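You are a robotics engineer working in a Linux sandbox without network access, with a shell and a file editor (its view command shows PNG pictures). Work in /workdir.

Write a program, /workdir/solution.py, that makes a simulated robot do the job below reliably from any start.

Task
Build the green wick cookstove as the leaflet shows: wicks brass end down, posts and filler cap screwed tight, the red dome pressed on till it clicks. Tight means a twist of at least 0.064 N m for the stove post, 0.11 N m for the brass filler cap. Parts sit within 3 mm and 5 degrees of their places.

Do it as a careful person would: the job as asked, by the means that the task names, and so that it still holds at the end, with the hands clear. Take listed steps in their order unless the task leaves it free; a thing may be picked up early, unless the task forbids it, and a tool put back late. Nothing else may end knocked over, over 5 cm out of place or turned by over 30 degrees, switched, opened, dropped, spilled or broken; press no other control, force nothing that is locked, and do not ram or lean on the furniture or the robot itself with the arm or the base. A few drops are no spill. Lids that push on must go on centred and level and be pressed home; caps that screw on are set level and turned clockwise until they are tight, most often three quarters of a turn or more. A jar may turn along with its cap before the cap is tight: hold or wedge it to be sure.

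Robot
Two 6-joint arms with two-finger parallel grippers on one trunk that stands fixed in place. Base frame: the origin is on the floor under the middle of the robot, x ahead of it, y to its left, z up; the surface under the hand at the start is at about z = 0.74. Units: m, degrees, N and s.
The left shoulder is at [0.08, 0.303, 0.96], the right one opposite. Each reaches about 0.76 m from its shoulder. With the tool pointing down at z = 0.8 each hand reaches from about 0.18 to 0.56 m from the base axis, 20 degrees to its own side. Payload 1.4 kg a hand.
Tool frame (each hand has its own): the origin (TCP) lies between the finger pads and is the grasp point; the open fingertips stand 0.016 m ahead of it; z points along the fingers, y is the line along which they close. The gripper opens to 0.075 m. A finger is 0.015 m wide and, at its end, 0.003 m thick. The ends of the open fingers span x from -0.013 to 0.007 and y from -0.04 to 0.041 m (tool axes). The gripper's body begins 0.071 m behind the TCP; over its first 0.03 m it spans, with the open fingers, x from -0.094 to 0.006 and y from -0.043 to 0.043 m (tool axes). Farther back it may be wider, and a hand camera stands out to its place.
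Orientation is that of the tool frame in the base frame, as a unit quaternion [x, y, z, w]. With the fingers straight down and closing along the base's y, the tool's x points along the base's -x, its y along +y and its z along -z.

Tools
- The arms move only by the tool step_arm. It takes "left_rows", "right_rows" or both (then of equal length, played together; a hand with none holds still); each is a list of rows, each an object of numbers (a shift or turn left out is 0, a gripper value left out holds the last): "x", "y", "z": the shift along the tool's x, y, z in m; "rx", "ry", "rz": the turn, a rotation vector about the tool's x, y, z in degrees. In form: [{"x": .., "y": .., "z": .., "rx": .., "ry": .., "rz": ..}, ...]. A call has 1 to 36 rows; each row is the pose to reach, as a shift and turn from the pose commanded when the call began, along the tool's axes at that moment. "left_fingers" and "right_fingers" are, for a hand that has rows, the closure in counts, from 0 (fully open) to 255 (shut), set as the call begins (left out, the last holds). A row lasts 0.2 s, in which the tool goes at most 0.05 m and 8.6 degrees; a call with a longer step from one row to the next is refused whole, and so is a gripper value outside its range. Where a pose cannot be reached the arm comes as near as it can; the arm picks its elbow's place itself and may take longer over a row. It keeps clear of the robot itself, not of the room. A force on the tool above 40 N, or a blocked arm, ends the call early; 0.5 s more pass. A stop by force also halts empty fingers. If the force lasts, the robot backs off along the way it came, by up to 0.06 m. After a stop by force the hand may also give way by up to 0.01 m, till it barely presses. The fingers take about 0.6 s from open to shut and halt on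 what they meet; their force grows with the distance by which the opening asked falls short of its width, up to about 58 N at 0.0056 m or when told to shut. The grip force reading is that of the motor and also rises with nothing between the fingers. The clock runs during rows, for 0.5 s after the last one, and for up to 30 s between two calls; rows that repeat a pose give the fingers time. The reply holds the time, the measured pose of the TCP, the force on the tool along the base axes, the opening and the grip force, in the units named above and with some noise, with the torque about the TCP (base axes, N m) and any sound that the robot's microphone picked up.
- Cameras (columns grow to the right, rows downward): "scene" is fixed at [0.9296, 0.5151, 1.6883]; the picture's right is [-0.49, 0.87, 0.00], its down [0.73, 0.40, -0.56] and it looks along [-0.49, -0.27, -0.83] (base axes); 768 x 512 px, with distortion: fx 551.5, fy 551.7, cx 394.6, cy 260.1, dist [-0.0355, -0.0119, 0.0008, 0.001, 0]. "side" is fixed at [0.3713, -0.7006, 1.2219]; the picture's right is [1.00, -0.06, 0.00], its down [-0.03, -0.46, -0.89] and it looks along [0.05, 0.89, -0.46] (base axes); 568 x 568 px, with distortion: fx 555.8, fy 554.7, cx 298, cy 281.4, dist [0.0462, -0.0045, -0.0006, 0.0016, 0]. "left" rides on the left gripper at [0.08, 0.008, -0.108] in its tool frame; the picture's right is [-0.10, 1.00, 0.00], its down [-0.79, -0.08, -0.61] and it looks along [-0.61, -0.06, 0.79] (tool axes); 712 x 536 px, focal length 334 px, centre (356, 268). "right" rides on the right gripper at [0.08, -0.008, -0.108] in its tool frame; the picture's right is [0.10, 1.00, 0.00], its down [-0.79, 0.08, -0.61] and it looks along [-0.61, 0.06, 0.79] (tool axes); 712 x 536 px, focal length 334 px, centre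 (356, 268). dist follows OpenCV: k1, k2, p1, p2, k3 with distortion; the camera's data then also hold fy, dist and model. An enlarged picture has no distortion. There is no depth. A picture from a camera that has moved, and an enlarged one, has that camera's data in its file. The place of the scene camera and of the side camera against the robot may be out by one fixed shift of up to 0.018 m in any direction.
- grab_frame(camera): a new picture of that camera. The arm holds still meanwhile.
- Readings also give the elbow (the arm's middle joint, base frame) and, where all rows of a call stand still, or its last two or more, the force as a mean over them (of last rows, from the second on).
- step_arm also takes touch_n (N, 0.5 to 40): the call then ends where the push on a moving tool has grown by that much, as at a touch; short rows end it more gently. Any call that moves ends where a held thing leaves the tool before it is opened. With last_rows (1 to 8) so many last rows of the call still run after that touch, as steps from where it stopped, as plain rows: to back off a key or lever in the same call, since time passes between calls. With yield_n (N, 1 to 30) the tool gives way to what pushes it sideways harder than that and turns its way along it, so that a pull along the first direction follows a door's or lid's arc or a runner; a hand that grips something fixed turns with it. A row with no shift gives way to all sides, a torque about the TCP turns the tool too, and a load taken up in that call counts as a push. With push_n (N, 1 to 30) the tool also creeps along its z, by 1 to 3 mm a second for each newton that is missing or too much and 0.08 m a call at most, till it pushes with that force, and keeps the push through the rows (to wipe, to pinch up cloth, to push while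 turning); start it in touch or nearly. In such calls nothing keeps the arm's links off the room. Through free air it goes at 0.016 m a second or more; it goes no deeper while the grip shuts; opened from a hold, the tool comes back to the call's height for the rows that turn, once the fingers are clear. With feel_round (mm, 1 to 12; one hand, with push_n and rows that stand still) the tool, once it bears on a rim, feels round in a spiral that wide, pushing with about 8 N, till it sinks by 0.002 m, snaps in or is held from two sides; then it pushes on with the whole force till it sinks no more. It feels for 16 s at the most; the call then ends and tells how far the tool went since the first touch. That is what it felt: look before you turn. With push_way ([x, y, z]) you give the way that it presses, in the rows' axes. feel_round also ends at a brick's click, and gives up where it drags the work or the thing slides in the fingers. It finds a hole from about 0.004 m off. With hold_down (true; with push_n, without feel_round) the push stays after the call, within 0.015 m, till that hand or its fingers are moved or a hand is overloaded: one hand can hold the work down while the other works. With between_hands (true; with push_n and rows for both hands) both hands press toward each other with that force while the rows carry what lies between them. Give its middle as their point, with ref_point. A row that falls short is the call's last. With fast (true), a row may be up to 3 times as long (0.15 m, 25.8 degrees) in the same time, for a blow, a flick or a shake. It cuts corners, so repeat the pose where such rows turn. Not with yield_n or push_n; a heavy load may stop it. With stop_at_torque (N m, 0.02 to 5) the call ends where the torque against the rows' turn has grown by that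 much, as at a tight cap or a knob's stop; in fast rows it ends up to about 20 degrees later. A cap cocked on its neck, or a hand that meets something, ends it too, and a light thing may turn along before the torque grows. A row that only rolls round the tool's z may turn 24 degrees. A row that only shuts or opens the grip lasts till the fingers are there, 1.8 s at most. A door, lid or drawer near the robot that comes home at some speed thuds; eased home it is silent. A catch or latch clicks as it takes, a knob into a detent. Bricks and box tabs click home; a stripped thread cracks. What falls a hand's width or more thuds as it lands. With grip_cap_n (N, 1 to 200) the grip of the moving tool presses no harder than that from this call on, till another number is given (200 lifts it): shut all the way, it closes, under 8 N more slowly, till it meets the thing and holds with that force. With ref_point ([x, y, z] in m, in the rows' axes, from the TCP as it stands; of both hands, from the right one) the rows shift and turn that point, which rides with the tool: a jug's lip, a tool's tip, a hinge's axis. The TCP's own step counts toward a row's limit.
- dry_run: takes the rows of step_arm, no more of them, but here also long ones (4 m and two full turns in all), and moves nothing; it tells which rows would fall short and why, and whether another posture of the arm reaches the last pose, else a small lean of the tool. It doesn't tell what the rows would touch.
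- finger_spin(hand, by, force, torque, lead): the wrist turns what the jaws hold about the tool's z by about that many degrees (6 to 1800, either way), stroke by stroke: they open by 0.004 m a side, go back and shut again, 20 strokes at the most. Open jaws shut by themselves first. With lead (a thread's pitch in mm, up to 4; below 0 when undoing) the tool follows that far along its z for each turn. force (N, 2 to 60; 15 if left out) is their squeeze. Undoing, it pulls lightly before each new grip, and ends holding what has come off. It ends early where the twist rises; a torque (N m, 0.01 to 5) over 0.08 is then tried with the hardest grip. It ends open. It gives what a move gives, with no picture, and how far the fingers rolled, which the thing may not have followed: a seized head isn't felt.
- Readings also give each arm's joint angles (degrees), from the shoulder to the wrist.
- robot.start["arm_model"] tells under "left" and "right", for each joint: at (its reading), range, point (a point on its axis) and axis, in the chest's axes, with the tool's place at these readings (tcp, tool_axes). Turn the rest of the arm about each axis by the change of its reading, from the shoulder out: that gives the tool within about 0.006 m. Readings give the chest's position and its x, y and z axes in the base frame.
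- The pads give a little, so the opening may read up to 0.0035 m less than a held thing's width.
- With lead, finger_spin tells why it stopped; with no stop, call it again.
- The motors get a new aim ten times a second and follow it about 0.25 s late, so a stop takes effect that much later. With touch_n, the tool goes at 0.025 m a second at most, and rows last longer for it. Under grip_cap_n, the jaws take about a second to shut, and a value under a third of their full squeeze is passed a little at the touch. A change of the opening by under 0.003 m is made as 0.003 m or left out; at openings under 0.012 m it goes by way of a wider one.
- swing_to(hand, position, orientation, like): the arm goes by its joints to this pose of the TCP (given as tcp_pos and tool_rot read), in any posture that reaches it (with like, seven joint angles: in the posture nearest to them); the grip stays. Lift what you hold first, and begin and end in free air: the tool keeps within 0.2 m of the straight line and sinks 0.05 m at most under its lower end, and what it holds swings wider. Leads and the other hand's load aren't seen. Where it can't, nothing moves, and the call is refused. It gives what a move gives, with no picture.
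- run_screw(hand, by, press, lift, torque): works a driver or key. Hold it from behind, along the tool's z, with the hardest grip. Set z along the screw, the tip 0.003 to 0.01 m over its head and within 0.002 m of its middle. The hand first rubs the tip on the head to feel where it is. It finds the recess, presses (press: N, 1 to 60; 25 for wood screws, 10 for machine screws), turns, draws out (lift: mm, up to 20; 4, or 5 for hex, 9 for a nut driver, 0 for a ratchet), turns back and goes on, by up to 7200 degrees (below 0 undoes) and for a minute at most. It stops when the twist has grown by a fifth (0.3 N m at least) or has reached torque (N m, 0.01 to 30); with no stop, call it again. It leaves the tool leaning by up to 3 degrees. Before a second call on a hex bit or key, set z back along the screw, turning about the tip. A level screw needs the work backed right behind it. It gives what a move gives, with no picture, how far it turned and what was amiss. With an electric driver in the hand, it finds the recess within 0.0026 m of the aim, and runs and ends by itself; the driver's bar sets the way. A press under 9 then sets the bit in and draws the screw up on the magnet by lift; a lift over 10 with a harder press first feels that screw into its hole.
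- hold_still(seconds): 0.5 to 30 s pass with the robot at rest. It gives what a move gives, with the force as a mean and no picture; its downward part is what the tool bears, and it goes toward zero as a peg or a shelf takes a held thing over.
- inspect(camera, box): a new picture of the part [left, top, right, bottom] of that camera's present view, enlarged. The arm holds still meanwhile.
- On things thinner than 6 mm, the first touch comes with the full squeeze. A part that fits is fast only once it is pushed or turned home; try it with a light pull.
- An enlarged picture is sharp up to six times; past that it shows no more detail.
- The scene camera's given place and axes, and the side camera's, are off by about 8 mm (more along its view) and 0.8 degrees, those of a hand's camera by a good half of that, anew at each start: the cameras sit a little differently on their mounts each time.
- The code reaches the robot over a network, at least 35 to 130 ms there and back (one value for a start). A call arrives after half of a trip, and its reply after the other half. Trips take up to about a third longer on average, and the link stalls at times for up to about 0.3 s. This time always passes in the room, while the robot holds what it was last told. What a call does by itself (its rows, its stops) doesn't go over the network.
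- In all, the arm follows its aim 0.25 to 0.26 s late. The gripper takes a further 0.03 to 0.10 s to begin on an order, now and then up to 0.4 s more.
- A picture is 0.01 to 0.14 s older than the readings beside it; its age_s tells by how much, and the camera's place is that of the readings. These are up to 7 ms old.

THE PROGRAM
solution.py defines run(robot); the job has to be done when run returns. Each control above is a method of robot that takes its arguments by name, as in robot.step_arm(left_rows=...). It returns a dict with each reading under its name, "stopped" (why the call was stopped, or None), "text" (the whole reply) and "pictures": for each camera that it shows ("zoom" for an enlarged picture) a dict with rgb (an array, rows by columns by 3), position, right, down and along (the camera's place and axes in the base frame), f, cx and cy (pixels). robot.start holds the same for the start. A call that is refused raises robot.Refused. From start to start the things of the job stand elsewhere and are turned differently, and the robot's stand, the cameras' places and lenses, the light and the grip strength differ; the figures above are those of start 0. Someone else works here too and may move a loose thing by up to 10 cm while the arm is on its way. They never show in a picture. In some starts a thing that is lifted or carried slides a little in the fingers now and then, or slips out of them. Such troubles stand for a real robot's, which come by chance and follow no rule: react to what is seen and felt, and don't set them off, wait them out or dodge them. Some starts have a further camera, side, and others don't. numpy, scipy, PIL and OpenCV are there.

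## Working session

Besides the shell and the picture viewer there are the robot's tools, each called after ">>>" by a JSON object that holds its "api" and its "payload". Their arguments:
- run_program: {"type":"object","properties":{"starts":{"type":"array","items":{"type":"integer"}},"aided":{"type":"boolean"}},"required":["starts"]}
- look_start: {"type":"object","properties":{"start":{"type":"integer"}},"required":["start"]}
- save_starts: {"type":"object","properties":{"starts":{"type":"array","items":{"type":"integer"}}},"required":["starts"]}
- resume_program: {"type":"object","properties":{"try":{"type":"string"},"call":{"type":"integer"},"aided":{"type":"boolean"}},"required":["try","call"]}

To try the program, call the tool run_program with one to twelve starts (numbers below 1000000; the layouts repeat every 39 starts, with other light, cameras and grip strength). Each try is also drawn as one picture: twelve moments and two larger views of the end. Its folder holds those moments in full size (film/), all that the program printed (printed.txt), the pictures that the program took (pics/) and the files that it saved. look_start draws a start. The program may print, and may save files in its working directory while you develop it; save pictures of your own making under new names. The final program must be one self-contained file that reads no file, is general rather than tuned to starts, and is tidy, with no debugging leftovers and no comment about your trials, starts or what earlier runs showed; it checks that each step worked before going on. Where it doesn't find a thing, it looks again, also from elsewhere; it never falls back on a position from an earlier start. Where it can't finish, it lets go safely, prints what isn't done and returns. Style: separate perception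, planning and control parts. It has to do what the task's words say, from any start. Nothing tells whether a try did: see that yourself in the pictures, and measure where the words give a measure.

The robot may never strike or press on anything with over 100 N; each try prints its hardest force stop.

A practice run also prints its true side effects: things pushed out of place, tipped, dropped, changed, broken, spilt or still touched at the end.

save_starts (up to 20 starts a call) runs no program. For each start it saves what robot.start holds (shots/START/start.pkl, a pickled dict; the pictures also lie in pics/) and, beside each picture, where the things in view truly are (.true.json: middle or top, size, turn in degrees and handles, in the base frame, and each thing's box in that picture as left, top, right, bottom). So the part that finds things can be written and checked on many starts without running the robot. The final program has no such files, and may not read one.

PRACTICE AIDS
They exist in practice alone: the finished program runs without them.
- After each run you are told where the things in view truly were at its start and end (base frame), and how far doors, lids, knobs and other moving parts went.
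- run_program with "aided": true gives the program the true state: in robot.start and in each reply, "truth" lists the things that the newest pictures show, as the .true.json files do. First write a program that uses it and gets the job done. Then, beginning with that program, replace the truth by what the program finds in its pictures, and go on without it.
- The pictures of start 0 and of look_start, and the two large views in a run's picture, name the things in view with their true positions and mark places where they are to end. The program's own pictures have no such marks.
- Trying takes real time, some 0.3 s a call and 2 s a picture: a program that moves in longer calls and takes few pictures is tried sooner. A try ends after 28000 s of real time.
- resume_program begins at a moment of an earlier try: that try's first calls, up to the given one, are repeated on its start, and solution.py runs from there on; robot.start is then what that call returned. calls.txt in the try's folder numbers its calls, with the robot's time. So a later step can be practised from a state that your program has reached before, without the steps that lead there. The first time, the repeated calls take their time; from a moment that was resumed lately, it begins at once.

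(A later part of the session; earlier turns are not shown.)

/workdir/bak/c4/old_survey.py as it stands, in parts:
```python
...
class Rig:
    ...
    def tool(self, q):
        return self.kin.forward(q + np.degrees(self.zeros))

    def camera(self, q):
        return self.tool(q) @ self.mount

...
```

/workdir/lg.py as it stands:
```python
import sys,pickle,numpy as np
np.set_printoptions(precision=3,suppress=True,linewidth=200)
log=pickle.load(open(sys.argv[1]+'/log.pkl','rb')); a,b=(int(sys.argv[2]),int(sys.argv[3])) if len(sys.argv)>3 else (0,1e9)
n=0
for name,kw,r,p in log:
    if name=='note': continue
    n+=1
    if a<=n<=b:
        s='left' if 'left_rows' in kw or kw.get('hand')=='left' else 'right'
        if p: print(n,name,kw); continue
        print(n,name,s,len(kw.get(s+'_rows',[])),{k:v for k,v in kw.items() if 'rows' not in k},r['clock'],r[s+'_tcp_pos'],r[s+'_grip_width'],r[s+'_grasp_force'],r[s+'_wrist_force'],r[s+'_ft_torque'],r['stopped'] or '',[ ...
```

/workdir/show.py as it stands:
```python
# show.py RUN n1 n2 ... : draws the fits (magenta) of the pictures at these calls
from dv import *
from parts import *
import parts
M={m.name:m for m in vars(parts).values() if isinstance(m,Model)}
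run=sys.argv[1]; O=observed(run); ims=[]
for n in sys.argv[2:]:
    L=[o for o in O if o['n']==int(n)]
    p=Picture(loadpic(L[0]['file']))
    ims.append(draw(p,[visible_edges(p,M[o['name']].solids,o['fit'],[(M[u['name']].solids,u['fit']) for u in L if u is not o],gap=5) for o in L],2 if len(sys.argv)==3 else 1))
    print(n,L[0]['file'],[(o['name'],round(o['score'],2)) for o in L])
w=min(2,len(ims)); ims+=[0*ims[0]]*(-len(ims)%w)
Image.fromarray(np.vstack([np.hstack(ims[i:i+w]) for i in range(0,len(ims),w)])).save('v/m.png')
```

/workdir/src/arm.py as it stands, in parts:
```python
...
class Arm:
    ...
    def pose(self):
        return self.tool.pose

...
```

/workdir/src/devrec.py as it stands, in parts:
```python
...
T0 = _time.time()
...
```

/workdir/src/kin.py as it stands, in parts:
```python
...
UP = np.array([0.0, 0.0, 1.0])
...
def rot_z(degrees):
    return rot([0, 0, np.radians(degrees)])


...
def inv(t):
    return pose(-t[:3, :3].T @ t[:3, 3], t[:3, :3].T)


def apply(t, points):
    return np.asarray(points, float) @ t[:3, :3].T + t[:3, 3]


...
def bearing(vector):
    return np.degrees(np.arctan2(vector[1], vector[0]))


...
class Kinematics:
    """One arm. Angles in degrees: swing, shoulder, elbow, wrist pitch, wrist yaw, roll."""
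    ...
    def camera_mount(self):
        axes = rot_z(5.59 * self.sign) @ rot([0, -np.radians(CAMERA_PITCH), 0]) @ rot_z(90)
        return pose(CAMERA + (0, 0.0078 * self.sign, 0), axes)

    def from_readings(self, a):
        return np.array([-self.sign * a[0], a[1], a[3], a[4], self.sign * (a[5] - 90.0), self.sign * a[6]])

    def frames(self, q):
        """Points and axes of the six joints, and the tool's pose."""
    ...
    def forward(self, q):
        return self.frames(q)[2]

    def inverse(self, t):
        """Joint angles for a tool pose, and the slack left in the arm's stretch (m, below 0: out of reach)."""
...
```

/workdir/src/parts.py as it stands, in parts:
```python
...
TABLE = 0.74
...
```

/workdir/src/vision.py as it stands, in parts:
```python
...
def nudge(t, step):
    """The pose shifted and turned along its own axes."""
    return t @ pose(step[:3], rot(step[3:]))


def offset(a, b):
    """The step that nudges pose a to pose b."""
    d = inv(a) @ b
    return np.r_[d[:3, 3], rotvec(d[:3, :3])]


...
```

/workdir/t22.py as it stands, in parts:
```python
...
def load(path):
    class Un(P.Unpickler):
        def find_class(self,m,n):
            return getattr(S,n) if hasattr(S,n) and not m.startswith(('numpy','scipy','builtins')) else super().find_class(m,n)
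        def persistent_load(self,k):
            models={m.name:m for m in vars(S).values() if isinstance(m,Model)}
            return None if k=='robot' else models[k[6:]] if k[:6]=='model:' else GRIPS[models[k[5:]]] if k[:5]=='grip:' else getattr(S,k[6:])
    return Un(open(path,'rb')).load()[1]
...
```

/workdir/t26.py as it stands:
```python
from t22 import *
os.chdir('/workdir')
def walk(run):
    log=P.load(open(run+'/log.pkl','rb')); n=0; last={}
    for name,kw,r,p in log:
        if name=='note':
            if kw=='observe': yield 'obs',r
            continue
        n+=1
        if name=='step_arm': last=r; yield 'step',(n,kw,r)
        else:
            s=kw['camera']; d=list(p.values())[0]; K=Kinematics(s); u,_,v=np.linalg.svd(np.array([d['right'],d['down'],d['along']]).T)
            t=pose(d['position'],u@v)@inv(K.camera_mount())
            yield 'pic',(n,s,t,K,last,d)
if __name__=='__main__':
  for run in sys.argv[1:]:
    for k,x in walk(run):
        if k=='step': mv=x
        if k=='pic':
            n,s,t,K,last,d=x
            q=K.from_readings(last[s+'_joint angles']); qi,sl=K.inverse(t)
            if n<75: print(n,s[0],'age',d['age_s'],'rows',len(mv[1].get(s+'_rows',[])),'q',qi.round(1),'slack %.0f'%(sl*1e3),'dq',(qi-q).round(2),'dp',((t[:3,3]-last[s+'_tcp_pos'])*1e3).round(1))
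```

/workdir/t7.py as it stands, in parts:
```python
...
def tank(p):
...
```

>>> {"api": "run_program", "payload": {"starts": [30,33], "aided": true}}

```text
start 30: the program ran to its end; ended at 150 s after 122 calls; force stops 0; side effects: none; picture: runs/025_start30/film.png
truly, at the start (base frame, m): green stove tank middle [0.475, 0.059, 0.792], turned -89.0 degrees; stove wick middle [0.315, 0.356, 0.783], turned -96.0 degrees; stove wick middle [0.311, 0.32, 0.783], turned -96.0 degrees; stove wick middle [0.308, 0.284, 0.783], turned -96.0 degrees; stove wick middle [0.304, 0.248, 0.783], turned -96.0 degrees; stove wick middle [0.355, 0.352, 0.783], turned -96.0 degrees; stove wick middle [0.351, 0.316, 0.783], turned -96.0 degrees; stove wick middle [0.348, 0.28, 0.783], turned -96.0 degrees; stove wick middle [0.344, 0.244, 0.783], turned -96.0 degrees; inner burner sleeve middle [0.413, 0.524, 0.772], turned 124.0 degrees; outer burner sleeve middle [0.555, 0.493, 0.78], turned -32.0 degrees; green heat shield middle [0.483, 0.311, 0.787], turned -2.0 degrees; flame spreader middle [0.29, 0.074, 0.754], turned 50.0 degrees; black pot ring middle [0.601, -0.217, 0.752], turned 65.0 degrees; stove post middle [0.33, -0.128, 0.826], turned -98.0 degrees; stove post middle [0.324, -0.173, 0.826], turned -98.0 degrees
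truly, at the end (base frame, m): green stove tank middle [0.475, 0.059, 0.792], turned -89.0 degrees; stove wick middle [0.315, 0.356, 0.783], turned -96.0 degrees; stove wick middle [0.311, 0.32, 0.783], turned -96.0 degrees; stove wick middle [0.308, 0.284, 0.783], turned -96.0 degrees; stove wick middle [0.304, 0.248, 0.783], turned -96.0 degrees; stove wick middle [0.355, 0.352, 0.783], turned -96.0 degrees; stove wick middle [0.351, 0.316, 0.783], turned -96.0 degrees; stove wick middle [0.348, 0.28, 0.783], turned -96.0 degrees; stove wick middle [0.344, 0.244, 0.783], turned -96.0 degrees; inner burner sleeve middle [0.413, 0.524, 0.772], turned 124.0 degrees; outer burner sleeve middle [0.555, 0.493, 0.78], turned -32.0 degrees; green heat shield middle [0.483, 0.311, 0.787], turned -2.0 degrees; flame spreader middle [0.29, 0.074, 0.754], turned 50.0 degrees; black pot ring middle [0.601, -0.217, 0.752], turned 65.0 degrees; stove post middle [0.33, -0.128, 0.826], turned -98.0 degrees; stove post middle [0.324, -0.173, 0.826], turned -98.0 degrees

start 33: the program ran to its end; ended at 147 s after 122 calls; force stops 0; side effects: none; picture: runs/025_start33/film.png
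truly, at the start (base frame, m): green stove tank middle [0.481, 0.052, 0.792], turned -91.0 degrees; stove wick middle [0.343, 0.337, 0.783], turned -80.0 degrees; stove wick middle [0.349, 0.302, 0.783], turned -80.0 degrees; stove wick middle [0.356, 0.266, 0.783], turned -80.0 degrees; stove wick middle [0.362, 0.231, 0.783], turned -80.0 degrees; stove wick middle [0.383, 0.344, 0.783], turned -80.0 degrees; stove wick middle [0.389, 0.308, 0.783], turned -80.0 degrees; stove wick middle [0.395, 0.273, 0.783], turned -80.0 degrees; stove wick middle [0.401, 0.237, 0.783], turned -80.0 degrees; inner burner sleeve middle [0.357, 0.475, 0.772], turned -83.0 degrees; outer burner sleeve middle [0.585, 0.398, 0.78], turned -88.0 degrees; green heat shield middle [0.589, 0.257, 0.787], turned 77.0 degrees; flame spreader middle [0.299, 0.12, 0.754], turned -84.0 degrees; black pot ring middle [0.682, -0.213, 0.752], turned 177.0 degrees; stove post middle [0.336, -0.219, 0.826], turned -71.0 degrees; stove post middle [0.351, -0.261, 0.826], turned -71.0 degrees
truly, at the end (base frame, m): green stove tank middle [0.481, 0.052, 0.792], turned -91.0 degrees; stove wick middle [0.343, 0.337, 0.783], turned -80.0 degrees; stove wick middle [0.349, 0.302, 0.783], turned -80.0 degrees; stove wick middle [0.356, 0.266, 0.783], turned -80.0 degrees; stove wick middle [0.362, 0.231, 0.783], turned -80.0 degrees; stove wick middle [0.383, 0.344, 0.783], turned -80.0 degrees; stove wick middle [0.389, 0.308, 0.783], turned -80.0 degrees; stove wick middle [0.395, 0.273, 0.783], turned -80.0 degrees; stove wick middle [0.401, 0.237, 0.783], turned -80.0 degrees; inner burner sleeve middle [0.357, 0.475, 0.772], turned -83.0 degrees; outer burner sleeve middle [0.585, 0.398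, 0.78], turned -88.0 degrees; green heat shield middle [0.589, 0.257, 0.787], turned 77.0 degrees; flame spreader middle [0.299, 0.12, 0.754], turned -84.0 degrees; black pot ring middle [0.682, -0.213, 0.752], turned 177.0 degrees; stove post middle [0.336, -0.219, 0.826], turned -71.0 degrees; stove post middle [0.351, -0.261, 0.826], turned -71.0 degrees
```

```bash
cd /workdir && cat > t31.py <<'E'
# batch calibration with several error models
from t26 import *
from scipy.optimize import least_squares
np.set_printoptions(precision=2,suppress=True,linewidth=220)
def data(run):
    out=[]; hist={'left':[],'right':[]}; tr=None
    for k,x in walk(run):
        if k=='step':
            for t in x[2].get('truth',[]):
                if 'tank' in t['name']: tr=t
            for s in hist: hist[s].append(Kinematics(s).from_readings(x[2][s+'_joint angles']))
        elif k=='pic': n,s,t,K,r,d=x
        elif x['name']=='tank' and x['score']>0.62:
            out.append(dict(n=n,side=s,q=K.inverse(t)[0],fit=x['fit'],score=x['score'],truth=tr,hist=np.array(hist[s]),age=d['age_s']))
    return out
def gravity(K,q):
    p,a,t=K.frames(q)
    M=[((p[1]+p[2])/2,1.0,1),((p[2]+p[3])/2,0.8,2),(p[4],0.4,3),(p[5],0.3,4),(apply(t,(-0.03,0,-0.1)),0.75,5)]
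    return np.array([sum(a[j]@np.cross(c-p[j],-9.81*m*UP) for c,m,k in M if k>=j) for j in range(6)])
def lastdir(o):
    h=o['hist']; out=np.zeros(6)
    for j in range(6):
        for d in np.diff(h[:,j]): out[j]=np.clip(out[j]+d/0.3,-1,1)
    return out
MU=np.r_[[1e-3]*3,[1/57.3]*3]
def solve(O,K,terms,show=False):
    G=np.array([gravity(K,o['q']) for o in O]); F={'g':G-G.mean(0),'sg':np.tanh(G/0.02),'dir':np.array([lastdir(o) for o in O]),'q':np.radians([o['q'] for o in O])}
    tr=O[0]['truth']; T0=pose([*tr['centre'][:2],TABLE],rot_z(tr['yaw']))
    def res(x):
        m=nudge(K.camera_mount(),x[6:12]*MU); T=nudge(T0,x[12:18]*MU); out=[]
        for i,o in enumerate(O):
            e=x[:6]+sum(x[18+6*k:24+6*k]*F[t][i] for k,t in enumerate(terms))
            out.append(offset(o['fit'],inv(K.forward(o['q']+e)@m)@T)/MU)
        return np.array(out)
    prior=np.r_[[3]*6,[6]*3,[.6]*3,.5,.5,.3,.05,.05,.5,[2]*6*len(terms)]
    x=least_squares(lambda x:np.r_[(res(x)/np.r_[[.6]*3,[.15]*3]).ravel(),x/prior],np.zeros(len(prior)),loss='soft_l1').x
    r=res(x); print('  ',terms,'rms',np.sqrt((r**2).mean(0)),'e',x[:6],'mount',x[6:12],*[x[18+6*k:24+6*k] for k in range(len(terms))])
    if show:
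        for i,o in enumerate(O): print('     %3d %.2f'%(o['n'],o['score']),o['q'].round(0),'G',G[i],'r',r[i])
if __name__=='__main__':
  for run in sys.argv[1:]:
    D=data('runs/'+run)
    for s in('left','right'):
        O=[o for o in D if o['side']==s]; K=Kinematics(s); print(run,s,len(O))
        for terms in ((),('g',),('dir',),('sg',),('q',),('g','dir','sg')): solve(O,K,terms,terms==() and (s,run[-2:])==('left','30'))
E
python t31.py 025_start30 025_start33
```

```text
025_start30 left 29
   () rms [0.82 0.51 0.47 0.12 0.13 0.2 ] e [ 0.73 -0.04  0.75  2.4  -1.75 -3.95] mount [-2.61  2.45  9.89  0.23  0.07  0.27]
      13 0.80 [-30.  30.  68.  67.   0.   0.] G [ 0.    8.38  4.86  0.3  -0.    0.  ] r [-1.28  0.35  0.11 -0.09 -0.02  0.5 ]
      15 0.81 [-38.  39.  50.  81.  14.  66.] G [ 0.    9.13  4.66  0.22 -0.03 -0.01] r [ 0.12 -0.42 -0.31  0.25 -0.12 -0.12]
      17 0.77 [-43. -10. 120.  35.  17.  26.] G [ 0.    4.11  5.36  0.81 -0.08 -0.  ] r [-1.03  0.28 -0.13 -0.02  0.14  0.07]
      19 0.83 [-23.  39.  49.  82. -13. -62.] G [0.   9.12 4.62 0.21 0.02 0.  ] r [-0.3   0.16  0.58  0.11 -0.06  0.35]
      78 0.74 [-42. -18. 140.  14.  21.  26.] G [ 0.    3.12  5.35  1.   -0.1  -0.01] r [ 1.64 -0.98  0.34 -0.03  0.07 -0.31]
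      80 0.79 [-39.  28.  65.  73.  13.  54.] G [ 0.    8.18  4.8   0.29 -0.03 -0.01] r [ 1.22  1.32  0.24  0.42 -0.19 -0.21]
      82 0.80 [-33.  23.  76.  63.  -3. -12.] G [0.   7.75 4.94 0.37 0.01 0.  ] r [ 0.7   0.34 -0.15  0.01  0.13 -0.08]
      83 0.79 [-33.  23.  76.  63.  -3. -12.] G [0.   7.75 4.94 0.37 0.01 0.  ] r [ 0.43 -0.14 -0.28 -0.06  0.19 -0.1 ]
      85 0.80 [-33.  26.  61.  75.  -3. -12.] G [0.   7.84 4.76 0.38 0.01 0.  ] r [-0.05  0.02 -0.07  0.07  0.06  0.01]
      87 0.79 [-33.  24.  71.  68.  -3. -12.] G [0.   7.8  4.88 0.36 0.01 0.  ] r [ 0.26 -0.22 -0.4  -0.03  0.18 -0.05]
      89 0.76 [-23.  19. 102.  22.  -9. -11.] G [ 0.    7.57  5.2   0.83  0.05 -0.  ] r [-1.26  0.01  0.13 -0.12  0.04  0.06]
      91 0.76 [-46.   3. 111.  38.  25.  45.] G [ 0.    5.51  5.2   0.68 -0.12 -0.01] r [ 0.04 -0.16 -0.54  0.01  0.14 -0.18]
      93 0.79 [-29.  24.  59.  81.  -8. -31.] G [0.   7.54 4.63 0.34 0.02 0.  ] r [-0.35  0.33  0.16  0.08 -0.08  0.3 ]
      94 0.80 [-29.  24.  59.  81.  -8. -31.] G [0.   7.54 4.63 0.34 0.02 0.  ] r [-0.47  0.24  0.14  0.05 -0.03  0.28]
      96 0.79 [-28.  25.  55.  84.  -8. -31.] G [0.   7.57 4.54 0.34 0.02 0.  ] r [-0.57  0.37 -0.23  0.08  0.04  0.22]
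      98 0.79 [-28.  23.  66.  76.  -8. -31.] G [0.   7.47 4.75 0.32 0.02 0.  ] r [ 0.14 -0.34 -0.72 -0.06  0.08  0.13]
     100 0.80 [-26.  27.  70.  66.  -3. -12.] G [0.   8.14 4.92 0.37 0.01 0.  ] r [ 2.04 -0.87  0.58 -0.04 -0.08 -0.06]
     102 0.75 [-48.   4. 121.  18.  32.  42.] G [ 0.    5.63  5.09  0.84 -0.16 -0.01] r [-0.09  0.51 -0.64  0.18  0.23 -0.3 ]
     104 0.83 [-33.  44.  61.  58.  -6. -24.] G [0.   9.88 4.94 0.36 0.01 0.  ] r [-0.03  0.64  0.33  0.01  0.12 -0.01]
     105 0.82 [-33.  44.  61.  58.  -6. -24.] G [0.   9.88 4.94 0.36 0.01 0.  ] r [-0.08  0.56  0.35 -0.01  0.13 -0.02]
     107 0.86 [-33.  45.  48.  70.  -6. -24.] G [0.   9.9  4.85 0.36 0.01 0.  ] r [-0.74  0.01 -0.46  0.06  0.02  0.06]
     109 0.84 [-33.  45.  55.  64.  -6. -24.] G [0.   9.92 4.91 0.34 0.01 0.  ] r [-0.67  0.11 -0.42 -0.06  0.14  0.02]
     111 0.78 [-51.  -1. 111.  36.  36.  48.] G [ 0.    5.15  5.33  0.78 -0.18 -0.01] r [-0.19 -0.13 -0.67  0.17  0.27 -0.3 ]
     113 0.77 [-16.  21.  91.  45. -29. -52.] G [0.   7.64 5.04 0.52 0.15 0.  ] r [-0.15  0.24  1.18  0.04 -0.07  0.27]
     115 0.75 [-13.  14. 115.  12. -29. -31.] G [ 0.    6.73  5.01  0.87  0.15 -0.  ] r [ 1.44 -0.23  0.12 -0.02 -0.15 -0.2 ]
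     116 0.75 [-13.  14. 115.  12. -29. -31.] G [ 0.    6.73  5.01  0.87  0.15 -0.  ] r [ 1.11 -0.24  0.09 -0.08 -0.11 -0.1 ]
     118 0.78 [-13.  10. 108.  23. -29. -31.] G [ 0.    6.57  5.3   0.87  0.15 -0.  ] r [ 0.59 -1.29  0.08 -0.13 -0.1  -0.07]
     120 0.76 [-13.  12. 112.  17. -29. -31.] G [ 0.    6.64  5.16  0.87  0.15 -0.  ] r [-0.15  0.16  1.09 -0.01 -0.14  0.07]
     122 0.83 [-21.  26.  63.  68. -15. -33.] G [0.   8.13 4.96 0.53 0.07 0.  ] r [ 0.76 -0.22  0.35  0.12 -0.04  0.12]
   ('g',) rms [0.85 0.48 0.55 0.09 0.1  0.22] e [ 0.86  0.5   0.02  2.46 -1.66 -4.02] mount [-2.1   2.54  9.92  0.31 -0.01  0.18] [-0.   -0.05  0.18 -0.08 -1.36  1.26]
   ('dir',) rms [0.78 0.45 0.41 0.11 0.13 0.16] e [ 0.76  0.11  0.52  2.51 -1.7  -3.98] mount [-2.44  2.49 10.32  0.17  0.05  0.24] [-0.03 -0.06 -0.01 -0.03 -0.1  -0.07]
   ('sg',) rms [0.84 0.53 0.52 0.12 0.11 0.14] e [ 0.68 -0.    0.48  1.61 -1.68 -3.88] mount [-2.75  2.76  9.71  0.44  0.08  0.28] [-0.   -0.    0.21  0.67 -0.11  0.92]
   ('q',) rms [0.85 0.49 0.53 0.09 0.1  0.16] e [ 0.88  0.42  0.09  2.28 -1.69 -4.04] mount [-2.12  2.3   9.95  0.45 -0.02  0.17] [-0.   -0.22  0.06  0.03  0.46 -0.32]
   ('g', 'dir', 'sg') rms [0.68 0.38 0.45 0.08 0.11 0.15] e [ 0.88  0.34  0.05  1.64 -1.66 -4.03] mount [-1.84  2.75  9.94  0.37 -0.08  0.11] [-0.   -0.04  0.14 -0.16 -1.62  0.03] [-0.07 -0.06 -0.02 -0.01 -0.14  0.1 ] [-0.    0.15  0.02  0.68 -0.03  1.32]
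025_start30 right 29
   () rms [0.71 0.91 0.67 0.13 0.08 0.17] e [-0.95 -0.    0.95  0.66  0.91  1.53] mount [ 1.57 -0.75  2.76 -0.22 -0.06 -0.16]
   ('g',) rms [0.62 0.73 0.61 0.12 0.07 0.17] e [-1.    0.    0.48  1.08  0.96  1.54] mount [ 1.11 -2.75  3.6  -0.23 -0.05 -0.14] [ 0.    0.01  0.05  0.54 -0.03  0.44]
   ('dir',) rms [0.65 0.86 0.6  0.13 0.08 0.14] e [-0.98  0.22  0.75  0.63  0.88  1.46] mount [ 1.67 -0.14  2.29 -0.22 -0.1  -0.2 ] [-0.05 -0.05 -0.01  0.02 -0.04 -0.11]
   ('sg',) rms [0.76 0.8  0.72 0.15 0.09 0.15] e [-0.93  0.05  0.59  0.29  0.84  1.49] mount [ 1.65 -0.4   2.16  0.14 -0.06 -0.16] [ 0.    0.02  0.26  0.13 -0.16  1.66]
   ('q',) rms [0.73 0.65 0.66 0.1  0.08 0.14] e [-1.03  0.17  0.78  0.97  0.92  1.56] mount [ 1.19 -2.28  2.43  0.15 -0.02 -0.12] [ 0.11 -0.2  -0.22 -0.39  0.5  -0.38]
   ('g', 'dir', 'sg') rms [0.61 0.63 0.53 0.11 0.07 0.12] e [-0.98  0.15  0.28  0.55  0.93  1.43] mount [ 1.42 -1.48  2.55  0.01 -0.09 -0.18] [ 0.    0.01  0.05  0.46 -0.74  0.02] [-0.04 -0.05 -0.01  0.03 -0.05 -0.08] [-0.    0.07  0.13  0.24 -0.04  1.17]
025_start33 left 29
   () rms [0.77 0.54 0.38 0.08 0.12 0.13] e [ 0.78 -0.01  0.45  1.13 -0.97  1.67] mount [-5.75  0.17 -3.87  0.25 -0.14 -0.07]
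   ('g',) rms [0.7  0.46 0.42 0.06 0.09 0.16] e [ 0.85  0.28 -0.09  1.27 -0.96  1.56] mount [-5.44 -0.19 -3.9   0.35 -0.21 -0.12] [-0.   -0.02  0.02  0.19 -1.24  0.55]
   ('dir',) rms [0.62 0.45 0.37 0.09 0.1  0.12] e [ 0.79  0.25  0.1   1.27 -0.89  1.41] mount [-5.32  0.39 -3.95  0.22 -0.24 -0.13] [-0.09 -0.03  0.01 -0.   -0.12 -0.07]
   ('sg',) rms [0.75 0.53 0.38 0.08 0.1  0.13] e [ 0.79 -0.03  0.31  0.73 -0.96  1.43] mount [-5.57  0.1  -3.85  0.36 -0.2  -0.1 ] [ 0.   -0.01  0.14  0.32 -0.06  1.41]
   ('q',) rms [0.69 0.47 0.43 0.06 0.09 0.13] e [ 0.78  0.3   0.09  1.23 -0.92  1.49] mount [-5.33 -0.   -4.15  0.49 -0.24 -0.14] [-0.07 -0.17 -0.07 -0.13  0.4  -0.3 ]
   ('g', 'dir', 'sg') rms [0.41 0.36 0.33 0.07 0.09 0.1 ] e [ 0.95  0.3  -0.18  0.94 -0.95  1.29] mount [-4.93 -0.08 -3.58  0.21 -0.33 -0.19] [ 0.   -0.02  0.02  0.1  -1.85  0.02] [-0.08 -0.04  0.   -0.   -0.12 -0.02] [ 0.    0.13 -0.08  0.41  0.21  1.14]
025_start33 right 29
   () rms [1.02 1.53 1.55 0.24 0.18 0.13] e [ 0.33 -0.51  0.9  -2.99 -1.5  -2.7 ] mount [ 0.16  0.87 -3.57 -0.03 -0.02  0.08]
   ('g',) rms [1.01 1.45 1.58 0.25 0.18 0.1 ] e [ 0.49 -1.14  1.3  -2.65 -1.49 -2.61] mount [-0.1  -1.34 -2.46 -0.16  0.01  0.11] [-0.    0.08  0.03  0.35  1.06 -0.21]
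   ('dir',) rms [1.14 1.39 1.53 0.24 0.18 0.12] e [ 0.38 -0.41  0.75 -2.91 -1.52 -2.76] mount [ 0.22  0.8  -4.2  -0.09 -0.05  0.06] [-0.08 -0.03 -0.06 -0.07 -0.09 -0.08]
   ('sg',) rms [1.04 1.49 1.55 0.24 0.18 0.12] e [ 0.31 -0.34  0.58 -2.21 -1.51 -2.76] mount [ 0.24  0.8  -3.69  0.1  -0.03  0.07] [ 0.   -0.15  0.25 -0.86 -0.05 -0.73]
   ('q',) rms [0.91 1.37 1.6  0.27 0.19 0.1 ] e [-0.   -2.16  2.67 -2.19 -1.44 -2.7 ] mount [ 0.34 -3.09 -1.25 -0.2  -0.07  0.04] [ 1.07  0.33 -0.4  -0.58 -0.1   0.21]
   ('g', 'dir', 'sg') rms [1.1  1.26 1.59 0.24 0.19 0.09] e [ 0.54 -0.83  0.92 -1.95 -1.53 -2.7 ] mount [ 0.19 -1.7  -3.21 -0.03 -0.04  0.07] [ 0.    0.09  0.03  0.32  1.56 -0.01] [-0.05 -0.04 -0.07 -0.08 -0.02 -0.03] [-0.   -0.36  0.4  -0.78 -0.13 -0.42]
```

```bash
cd /workdir && cat > t32.py <<'E'
from t22 import *
os.chdir('/workdir')
for r in sys.argv[1:]:
    J=load(r); c=J.cell; sd=np.sqrt(np.diag(c.belief.covariance))
    print(r,'tank',c.tank.pose[:3,3]*1e3,bearing(c.tank.pose[:3,0]),sd[c.tank.slot]*U)
    for a in c.arms:
        print(a.side,'lasting',a.tool.lasting,'sd',sd[a.tool.slot][:6],'passing',a.tool.passing,'\n    mount',offset(a.mount,a.camera.local)*U,sd[a.camera.slot]*U)
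E
python t32.py runs/024_start30/ck_28.pkl runs/024_start33/ck_28.pkl; grep -E "fingers|obs" runs/025_start30/dev.txt | head -10;  grep -E "fingers|obs" runs/025_start33/dev.txt | cut -c1-120
```

```text
runs/024_start30/ck_28.pkl tank [467.13  63.44 740.25] -88.95564018213491 [1.35 1.09 0.48 0.09 0.09 0.28]
left lasting [ 0.71  0.57  0.18  2.67 -0.89 -4.17] sd [0.16 0.25 0.36 0.32 0.2  0.43] passing [ 0.   -0.03 -0.02  0.    0.01  0.  ] 
    mount [-1.84  4.58  9.08  0.22  0.01 -0.02] [0.66 0.51 0.43 0.14 0.24 0.26]
right lasting [0.29 0.28 0.43 0.99 0.45 1.49] sd [0.14 0.26 0.39 0.34 0.21 0.44] passing [-0.01  0.12  0.08 -0.08 -0.05  0.09] 
    mount [-0.09 -0.16  2.1  -0.1   0.09 -0.14] [0.73 0.56 0.48 0.16 0.25 0.27]
runs/024_start33/ck_28.pkl tank [483.23  63.02 740.09] -89.40689933780203 [1.42 1.12 0.49 0.09 0.09 0.29]
left lasting [ 1.85  0.3   0.11  1.27 -0.49  1.08] sd [0.15 0.26 0.37 0.32 0.19 0.44] passing [-0.   -0.02 -0.04  0.   -0.01  0.  ] 
    mount [-4.3   1.26 -4.05  0.24 -0.36 -0.35] [0.73 0.54 0.44 0.14 0.24 0.26]
right lasting [ 1.76 -0.22 -0.04 -2.28 -1.44 -2.8 ] sd [0.14 0.26 0.39 0.35 0.21 0.44] passing [ 0.04  0.02  0.02 -0.    0.1   0.02] 
    mount [-0.93 -0.41 -2.54 -0.1  -0.   -0.06] [0.73 0.56 0.45 0.16 0.24 0.27]
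[13 9 44] fingers 0.81 [  2.    -7.04 125.48]
[13 11 46] obs tank f334 score 0.80 n588 [ 4.91 -1.38 11.94  3.05 -2.09  0.06]
[15 11 52] obs tank f334 score 0.81 n578 [-1.17  4.84  2.64  1.14 -0.2   0.38]
[17 11 57] obs tank f334 score 0.77 n511 [ 1.44 -0.57  2.3  -0.06 -1.03  0.16]
[19 11 62] obs tank f334 score 0.83 n558 [-1.12 -2.05 -3.01 -0.54  0.37 -0.35]
[22 12 73] fingers 0.75 [ -0.03  -2.54 132.21]
[22 12 74] obs tank f334 score 0.82 n577 [-6.63 14.96  7.39  1.26  1.08 -1.43]
[24 12 79] obs tank f334 score 0.90 n555 [-0.66 -2.23 -0.76 -0.15 -0.13  0.26]
[26 12 82] obs tank f334 score 0.82 n521 [-0.84  0.34  0.77 -0.02  0.05 -0.17]
[28 12 87] obs tank f334 score 0.79 n553 [-1.01  0.74  2.42  0.15  0.15 -0.22]
[13 8 38] fingers 0.93 [  5.45  -3.18 138.53]
[13 10 40] obs tank f334 score 0.81 n564 [ 2.35 36.26  3.08  2.21 -0.08  0.02]
[15 10 46] obs tank f334 score 0.80 n558 [-2.1  -0.24  1.35 -0.45  0.31  0.3 ]
[17 10 51] obs tank f334 score 0.79 n512 [-1.4   1.53  1.03  0.07 -0.23  0.48]
[19 11 56] obs tank f334 score 0.79 n546 [-0.61 -1.   -1.99 -0.12 -0.03 -0.18]
[22 11 68] fingers 0.85 [  1.01  -2.46 136.59]
[22 11 68] obs tank f334 score 0.80 n565 [  8.21  -3.28 -10.41  -2.94  -1.88   2.98]
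[24 11 73] obs tank f334 score 0.87 n549 [-5.45  2.48  4.67  0.47  0.93  0.24]
[26 11 76] obs tank f334 score 0.79 n511 [-1.36  1.17  1.33  0.3   0.1  -0.06]
[28 11 80] obs tank f334 score 0.79 n551 [ 0.75  3.44  1.81  0.39  0.02 -0.15]
[31 29 121] obs tank f334 score 0.77 n578 [-0.79  0.33  0.71  0.2  -0.05 -0.05]
[33 30 126] obs tank f334 score 0.80 n535 [-0.64  1.34  0.96  0.09  0.16 -0.06]
[35 30 131] obs tank f334 score 0.80 n603 [-0.9   1.42 -0.01  0.27  0.01 -0.14]
[36 30 133] obs tank f334 score 0.79 n604 [-0.68  1.49  0.16  0.28  0.01 -0.18]
[38 30 137] obs tank f334 score 0.80 n540 [-1.47  1.39  1.66  0.26  0.09 -0.14]
[40 31 140] obs tank f334 score 0.79 n570 [-1.49  0.66  0.39  0.16  0.04 -0.12]
[42 31 145] obs tank f334 score 0.85 n580 [-0.95  1.62  0.61  0.05  0.2  -0.02]
[44 31 149] obs tank f334 score 0.79 n484 [-0.58  0.48  0.35  0.09 -0.05 -0.02]
[46 31 152] obs tank f334 score 0.82 n518 [-0.54  1.92  1.08  0.09  0.17 -0.09]
[47 32 154] obs tank f334 score 0.82 n518 [-0.56  2.11  1.09  0.1   0.18 -0.11]
[49 32 158] obs tank f334 score 0.84 n358 [-0.14  2.03  1.59  0.1   0.09 -0.17]
[51 32 161] obs tank f334 score 0.83 n489 [-0.81  2.66  2.19  0.21  0.28 -0.07]
[53 32 164] obs tank f334 score 0.79 n596 [-1.1   2.31  0.89  0.2   0.2  -0.25]
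[55 33 168] obs tank f334 score 0.89 n535 [-1.72  0.18  0.81 -0.03  0.21  0.19]
[57 33 172] obs tank f334 score 0.80 n588 [-2.5   1.9   1.46  0.41  0.27 -0.01]
[58 33 174] obs tank f334 score 0.79 n588 [-2.51  1.72  1.12  0.36  0.26  0.06]
[60 33 177] obs tank f334 score 0.82 n467 [-1.53  2.53  1.63  0.33  0.19 -0.01]
[62 34 181] obs tank f334 score 0.79 n564 [-0.7   2.71  0.64  0.24  0.22 -0.12]
[64 34 185] obs tank f334 score 0.88 n554 [ 1.66 -6.06 -6.07 -0.93 -0.46  0.23]
[66 34 188] obs tank f334 score 0.84 n561 [-1.98  2.03  1.73  0.2   0.25 -0.05]
[68 35 193] obs tank f334 score 0.83 n612 [-1.77  1.48  0.99  0.31  0.22  0.15]
[69 35 194] obs tank f334 score 0.81 n612 [-1.79  1.53  1.11  0.33  0.23  0.11]
[71 35 198] obs tank f334 score 0.88 n560 [-2.14  1.39  1.75  0.3   0.25  0.18]
[73 36 202] obs tank f334 score 0.86 n581 [-2.21  1.14  0.52  0.22  0.22  0.24]
[75 36 206] obs tank f334 score 0.80 n503 [ 0.15  1.05  0.54  0.05  0.17 -0.11]
[78 36 216] obs tank f334 score 0.77 n535 [-0.26  0.53  1.69  0.2  -0.2   0.41]
[80 36 220] obs tank f334 score 0.80 n565 [-1.2   0.93  0.6   0.04 -0.18  0.23]
[82 37 225] obs tank f334 score 0.79 n557 [ 0.03  0.66 -0.04 -0.03 -0.24  0.11]
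[83 37 226] obs tank f334 score 0.79 n557 [-0.    0.68  0.07 -0.03 -0.24  0.11]
[85 37 231] obs tank f334 score 0.80 n531 [ 0.06  1.02  0.02  0.04 -0.28  0.13]
[87 37 234] obs tank f334 score 0.80 n553 [ 0.24  1.14  0.47  0.06 -0.3   0.15]
[89 37 237] obs tank f334 score 0.81 n598 [ 1.03  0.73 -0.03  0.18 -0.14  0.03]
[91 38 241] obs tank f334 score 0.78 n542 [ 0.28  0.57  2.22  0.19 -0.21  0.29]
[93 38 247] obs tank f334 score 0.82 n528 [ 1.12 -0.59 -0.17 -0.05 -0.14 -0.15]
[94 38 248] obs tank f334 score 0.81 n528 [ 1.09 -0.49 -0.05 -0.04 -0.14 -0.15]
[96 38 251] obs tank f334 score 0.81 n528 [ 1.07 -0.5  -0.06 -0.05 -0.14 -0.15]
[98 38 254] obs tank f334 score 0.80 n539 [ 0.61  0.16  0.48  0.06 -0.16 -0.03]
[100 39 258] obs tank f334 score 0.80 n565 [-1.16  1.37 -0.4   0.07 -0.11  0.14]
[102 39 263] obs tank f334 score 0.76 n535 [ 1.32 -1.32  1.81  0.09 -0.37  0.4 ]
[104 39 267] obs tank f334 score 0.84 n613 [ 0.83  0.22 -0.59 -0.09 -0.26  0.04]
[105 39 269] obs tank f334 score 0.83 n613 [ 0.83  0.29 -0.46 -0.07 -0.27  0.05]
[107 40 273] obs tank f334 score 0.87 n555 [ 1.43  0.31 -0.11 -0.09 -0.21 -0.07]
[109 40 276] obs tank f334 score 0.85 n601 [ 1.52  0.4   0.29  0.02 -0.35 -0.04]
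[111 40 281] obs tank f334 score 0.79 n486 [ 1.23  0.14  2.5   0.15 -0.26  0.3 ]
[113 40 286] obs tank f334 score 0.80 n579 [ 0.2  -0.21 -1.28 -0.02  0.02 -0.04]
[115 41 289] obs tank f334 score 0.80 n603 [-0.97  0.94 -0.53  0.19  0.08  0.3 ]
[116 41 290] obs tank f334 score 0.79 n604 [-1.11  0.81 -0.66  0.16  0.1   0.27]
[118 41 294] obs tank f334 score 0.82 n548 [-1.13  1.45 -0.51  0.14  0.06  0.23]
[120 42 298] obs tank f334 score 0.81 n581 [-0.7   0.5  -1.52  0.1   0.08  0.24]
[122 42 301] obs tank f334 score 0.84 n502 [-0.35  0.61 -0.86 -0.02 -0.13 -0.07]
```

```bash
cd /workdir && cat > t33.py <<'E'
from t31 import *
for run,ns in (('025_start33',(24,28,60,62,64,66,68)),('024_start30',(31,33,43,46,51,62,66,70,73,78,85,97))):
    for k,x in walk('runs/'+run):
        if k=='step': mv=x
        if k=='pic' and x[0] in ns:
            n,s,t,K,last,d=x
            rows=mv[1].get(s+'_rows',[]); v=lambda w:np.array([w[k] for k in('x','y','z','rx','ry','rz')])*[1e3,1e3,1e3,1,1,1]
            q=K.from_readings(last[s+'_joint angles']); qi,sl=K.inverse(t)
            print(run,n,s[0],'age',d['age_s'],'rows',len(rows),'last',v(rows[-1])-(v(rows[-2]) if len(rows)>1 else 0) if rows else '','q',qi.round(1),'slack %.0f'%(sl*1e3),'dq',(qi-q).round(2),'clock',last['clock'],{k:v for k,v in mv[1].items() if 'rows' not in k})
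E
python t33.py; python lg.py runs/025_start33 59 68 | cut -c1-200; python show.py runs/025_start33 62 64
```

```text
025_start33 24 r age 0.044 rows 6 last [  0.47 -13.58   2.34  -2.85  -1.41  -7.3 ] q [28.2 46.3 44.3 77.5 21.4 55.4] slack 18 dq [ 0.09 -0.07  0.17 -0.14  0.05 -0.02] clock 37.8 {}
025_start33 28 r age 0.028 rows 8 last [-10.39  12.35   7.48   3.92   1.33   6.46] q [ 50.   45.7  45.1  76.8 -18.5 -50.3] slack 19 dq [ 0.02 -0.07  0.16 -0.07 -0.   -0.11] clock 41.8 {}
025_start33 60 r age 0.04 rows 5 last [-7.98 -0.07 -6.02 -0.   -0.    0.  ] q [29.4 24.5 97.5  7.4 18.1 15. ] slack 132 dq [ 0.01 -0.11  0.03 -0.08 -0.05 -0.12] clock 87.7 {}
025_start33 62 r age 0.016 rows 3 last [ 7.97  0.05  6.06 -0.    0.    0.  ] q [ 29.2  26.6 101.1   1.7  18.3  14.9] slack 143 dq [ 0.05 -0.05  0.14 -0.09  0.   -0.16] clock 89.3 {}
025_start33 64 r age 0.043 rows 5 last [-4.34  3.05 14.29 -5.33  1.66 -4.38] q [30.  61.  39.3 51.6 36.3 47.1] slack 13 dq [ 0.05 -0.18  0.02 -0.25 -0.02 -0.04] clock 91.3 {}
025_start33 66 r age 0.026 rows 4 last [0.09 8.33 0.16 4.58 2.76 5.61] q [37.3 50.5 56.6 41.7 12.  17.6] slack 36 dq [ 0.   -0.11  0.17 -0.13  0.07 -0.05] clock 93.2 {}
025_start33 68 r age 0.043 rows 2 last [ 22.49 -30.2  -14.88  -2.36  -5.29  -3.15] q [25.4 39.8 79.4 25.4 27.1 31.1] slack 82 dq [ 0.04 -0.14  0.14 -0.12 -0.02 -0.1 ] clock 94.7 {}
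024_start30 31 l age 0.113 rows 22 last [ 33.34  -3.03 -17.77   1.89   0.09   2.67] q [-64.2  56.3  31.8  56.4  -1.4   0.6] slack 6 dq [-0.02  0.09 -0.23  0.02 -0.09 -0.06] clock 66.3 {'left_fingers': 85}
024_start30 33 l age 0.111 rows 3 last [ 0.  0.  0. -0. -0.  0.] q [-64.2  55.   38.2  51.3  -1.4   1.2] slack 12 dq [ 0.09  0.05 -0.03  0.07 -0.03 -0.04] clock 67.7 {'left_fingers': 167}
024_start30 43 l age 0.123 rows 7 last [-4.5  -0.31 -6.43  0.    0.   -0.  ] q [-64.1  54.   38.2  51.6  -1.6   1.5] slack 12 dq [ 0.06  0.04 -0.09  0.07 -0.08 -0.  ] clock 77.9 {}
024_start30 46 l age 0.132 rows 0 last  q [-25.8  45.6  42.8  55.5  -0.8   0.7] slack 16 dq [ 0.05  0.13 -0.22  0.11  0.03 -0.05] clock 84.9 {}
024_start30 51 l age 0.115 rows 1 last [ 0.55  0.53  3.24  0.09 -0.39 -0.13] q [-25.7  46.1  51.1  47.5  -1.    1.1] slack 27 dq [ 0.    0.09 -0.17  0.11 -0.03 -0.01] clock 88.2 {}
024_start30 62 l age 0.112 rows 6 last [-6.92 -0.35 -9.42 -0.    0.    0.  ] q [-25.7  51.5  28.6  63.1  -1.    1.3] slack 4 dq [ 0.06  0.03 -0.12  0.09 -0.    0.02] clock 97.2 {}
024_start30 66 l age 0.131 rows 2 last [-11.84  -0.74  -7.05  -0.8   -4.57  -1.8 ] q [-26.1  39.4  49.4  47.6   0.8   4.4] slack 25 dq [ 0.01 -0.04 -0.04 -0.14 -0.05 -0.09] clock 102.3 {'left_fingers': 85}
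024_start30 70 l age 0.122 rows 5 last [ 37.59  -1.02 -13.29  -0.07   5.24   1.  ] q [-30.5  16.5  84.8  58.8   0.8   4.3] slack 96 dq [ 0.1   0.04  0.22  0.02  0.02 -0.09] clock 107.1 {}
024_start30 73 l age 0.125 rows 4 last [-40.08   7.94   9.22  -0.3   -2.76  -0.86] q [-26.1  48.4  32.4  64.2   1.1   4.5] slack 7 dq [ 0.1  -0.25  0.49 -0.46 -0.08 -0.1 ] clock 112.0 {'left_fingers': 85}
024_start30 78 l age 0.131 rows 2 last [-20.72  -0.16  -2.     0.44  -6.38  -0.26] q [-25.9  39.4  47.9  48.7   1.1   4.5] slack 23 dq [ 0.11  0.   -0.16  0.05  0.01 -0.07] clock 117.3 {'left_fingers': 85}
024_start30 85 l age 0.102 rows 4 last [-37.81   7.75   7.48  -0.26  -2.74  -0.8 ] q [-25.9  47.5  32.1  65.8   1.    4.3] slack 7 dq [ 0.03  0.32 -0.23  0.08 -0.03  0.02] clock 126.2 {'left_fingers': 85}
024_start30 97 l age 0.103 rows 4 last [-39.45   7.36   8.27  -0.23  -2.84  -0.8 ] q [-26.1  49.6  29.   66.6   1.    4.5] slack 5 dq [ 0.07  0.27 -0.46  0.26 -0.07 -0.13] clock 140.8 {'left_fingers': 85}
59 step_arm right 5 {} 87.7 [0.4965, -0.0074, 0.9382] 0.075 0.0 [0.0, 0.3, -1.4] [-0.03, -0.03, 0.0]  
60 grab_frame {'camera': 'right'}
61 step_arm right 3 {} 89.3 [0.4968, -0.0085, 0.9111] 0.075 0.1 [0.8, 0.3, 0.8] [-0.06, -0.01, -0.01]  
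62 grab_frame {'camera': 'right'}
63 step_arm right 5 {} 91.3 [0.5281, 0.0532, 0.8863] 0.075 0.0 [-3.4, -2.1, -0.3] [-0.01, 0.01, -0.04]  
64 grab_frame {'camera': 'right'}
65 step_arm right 4 {} 93.2 [0.4958, 0.0589, 0.8868] 0.075 0.1 [3.2, 2.0, 0.4] [-0.01, 0.01, 0.04]  
66 grab_frame {'camera': 'right'}
67 step_arm right 2 {} 94.7 [0.5204, -0.0198, 0.8843] 0.075 0.0 [-0.4, 0.2, -0.1] [-0.03, -0.02, -0.02]  
68 grab_frame {'camera': 'right'}
62 runs/025_start33/pics/073_right.png [('tank', np.float64(0.79))]
64 runs/025_start33/pics/075_right.png [('tank', np.float64(0.88))]
```

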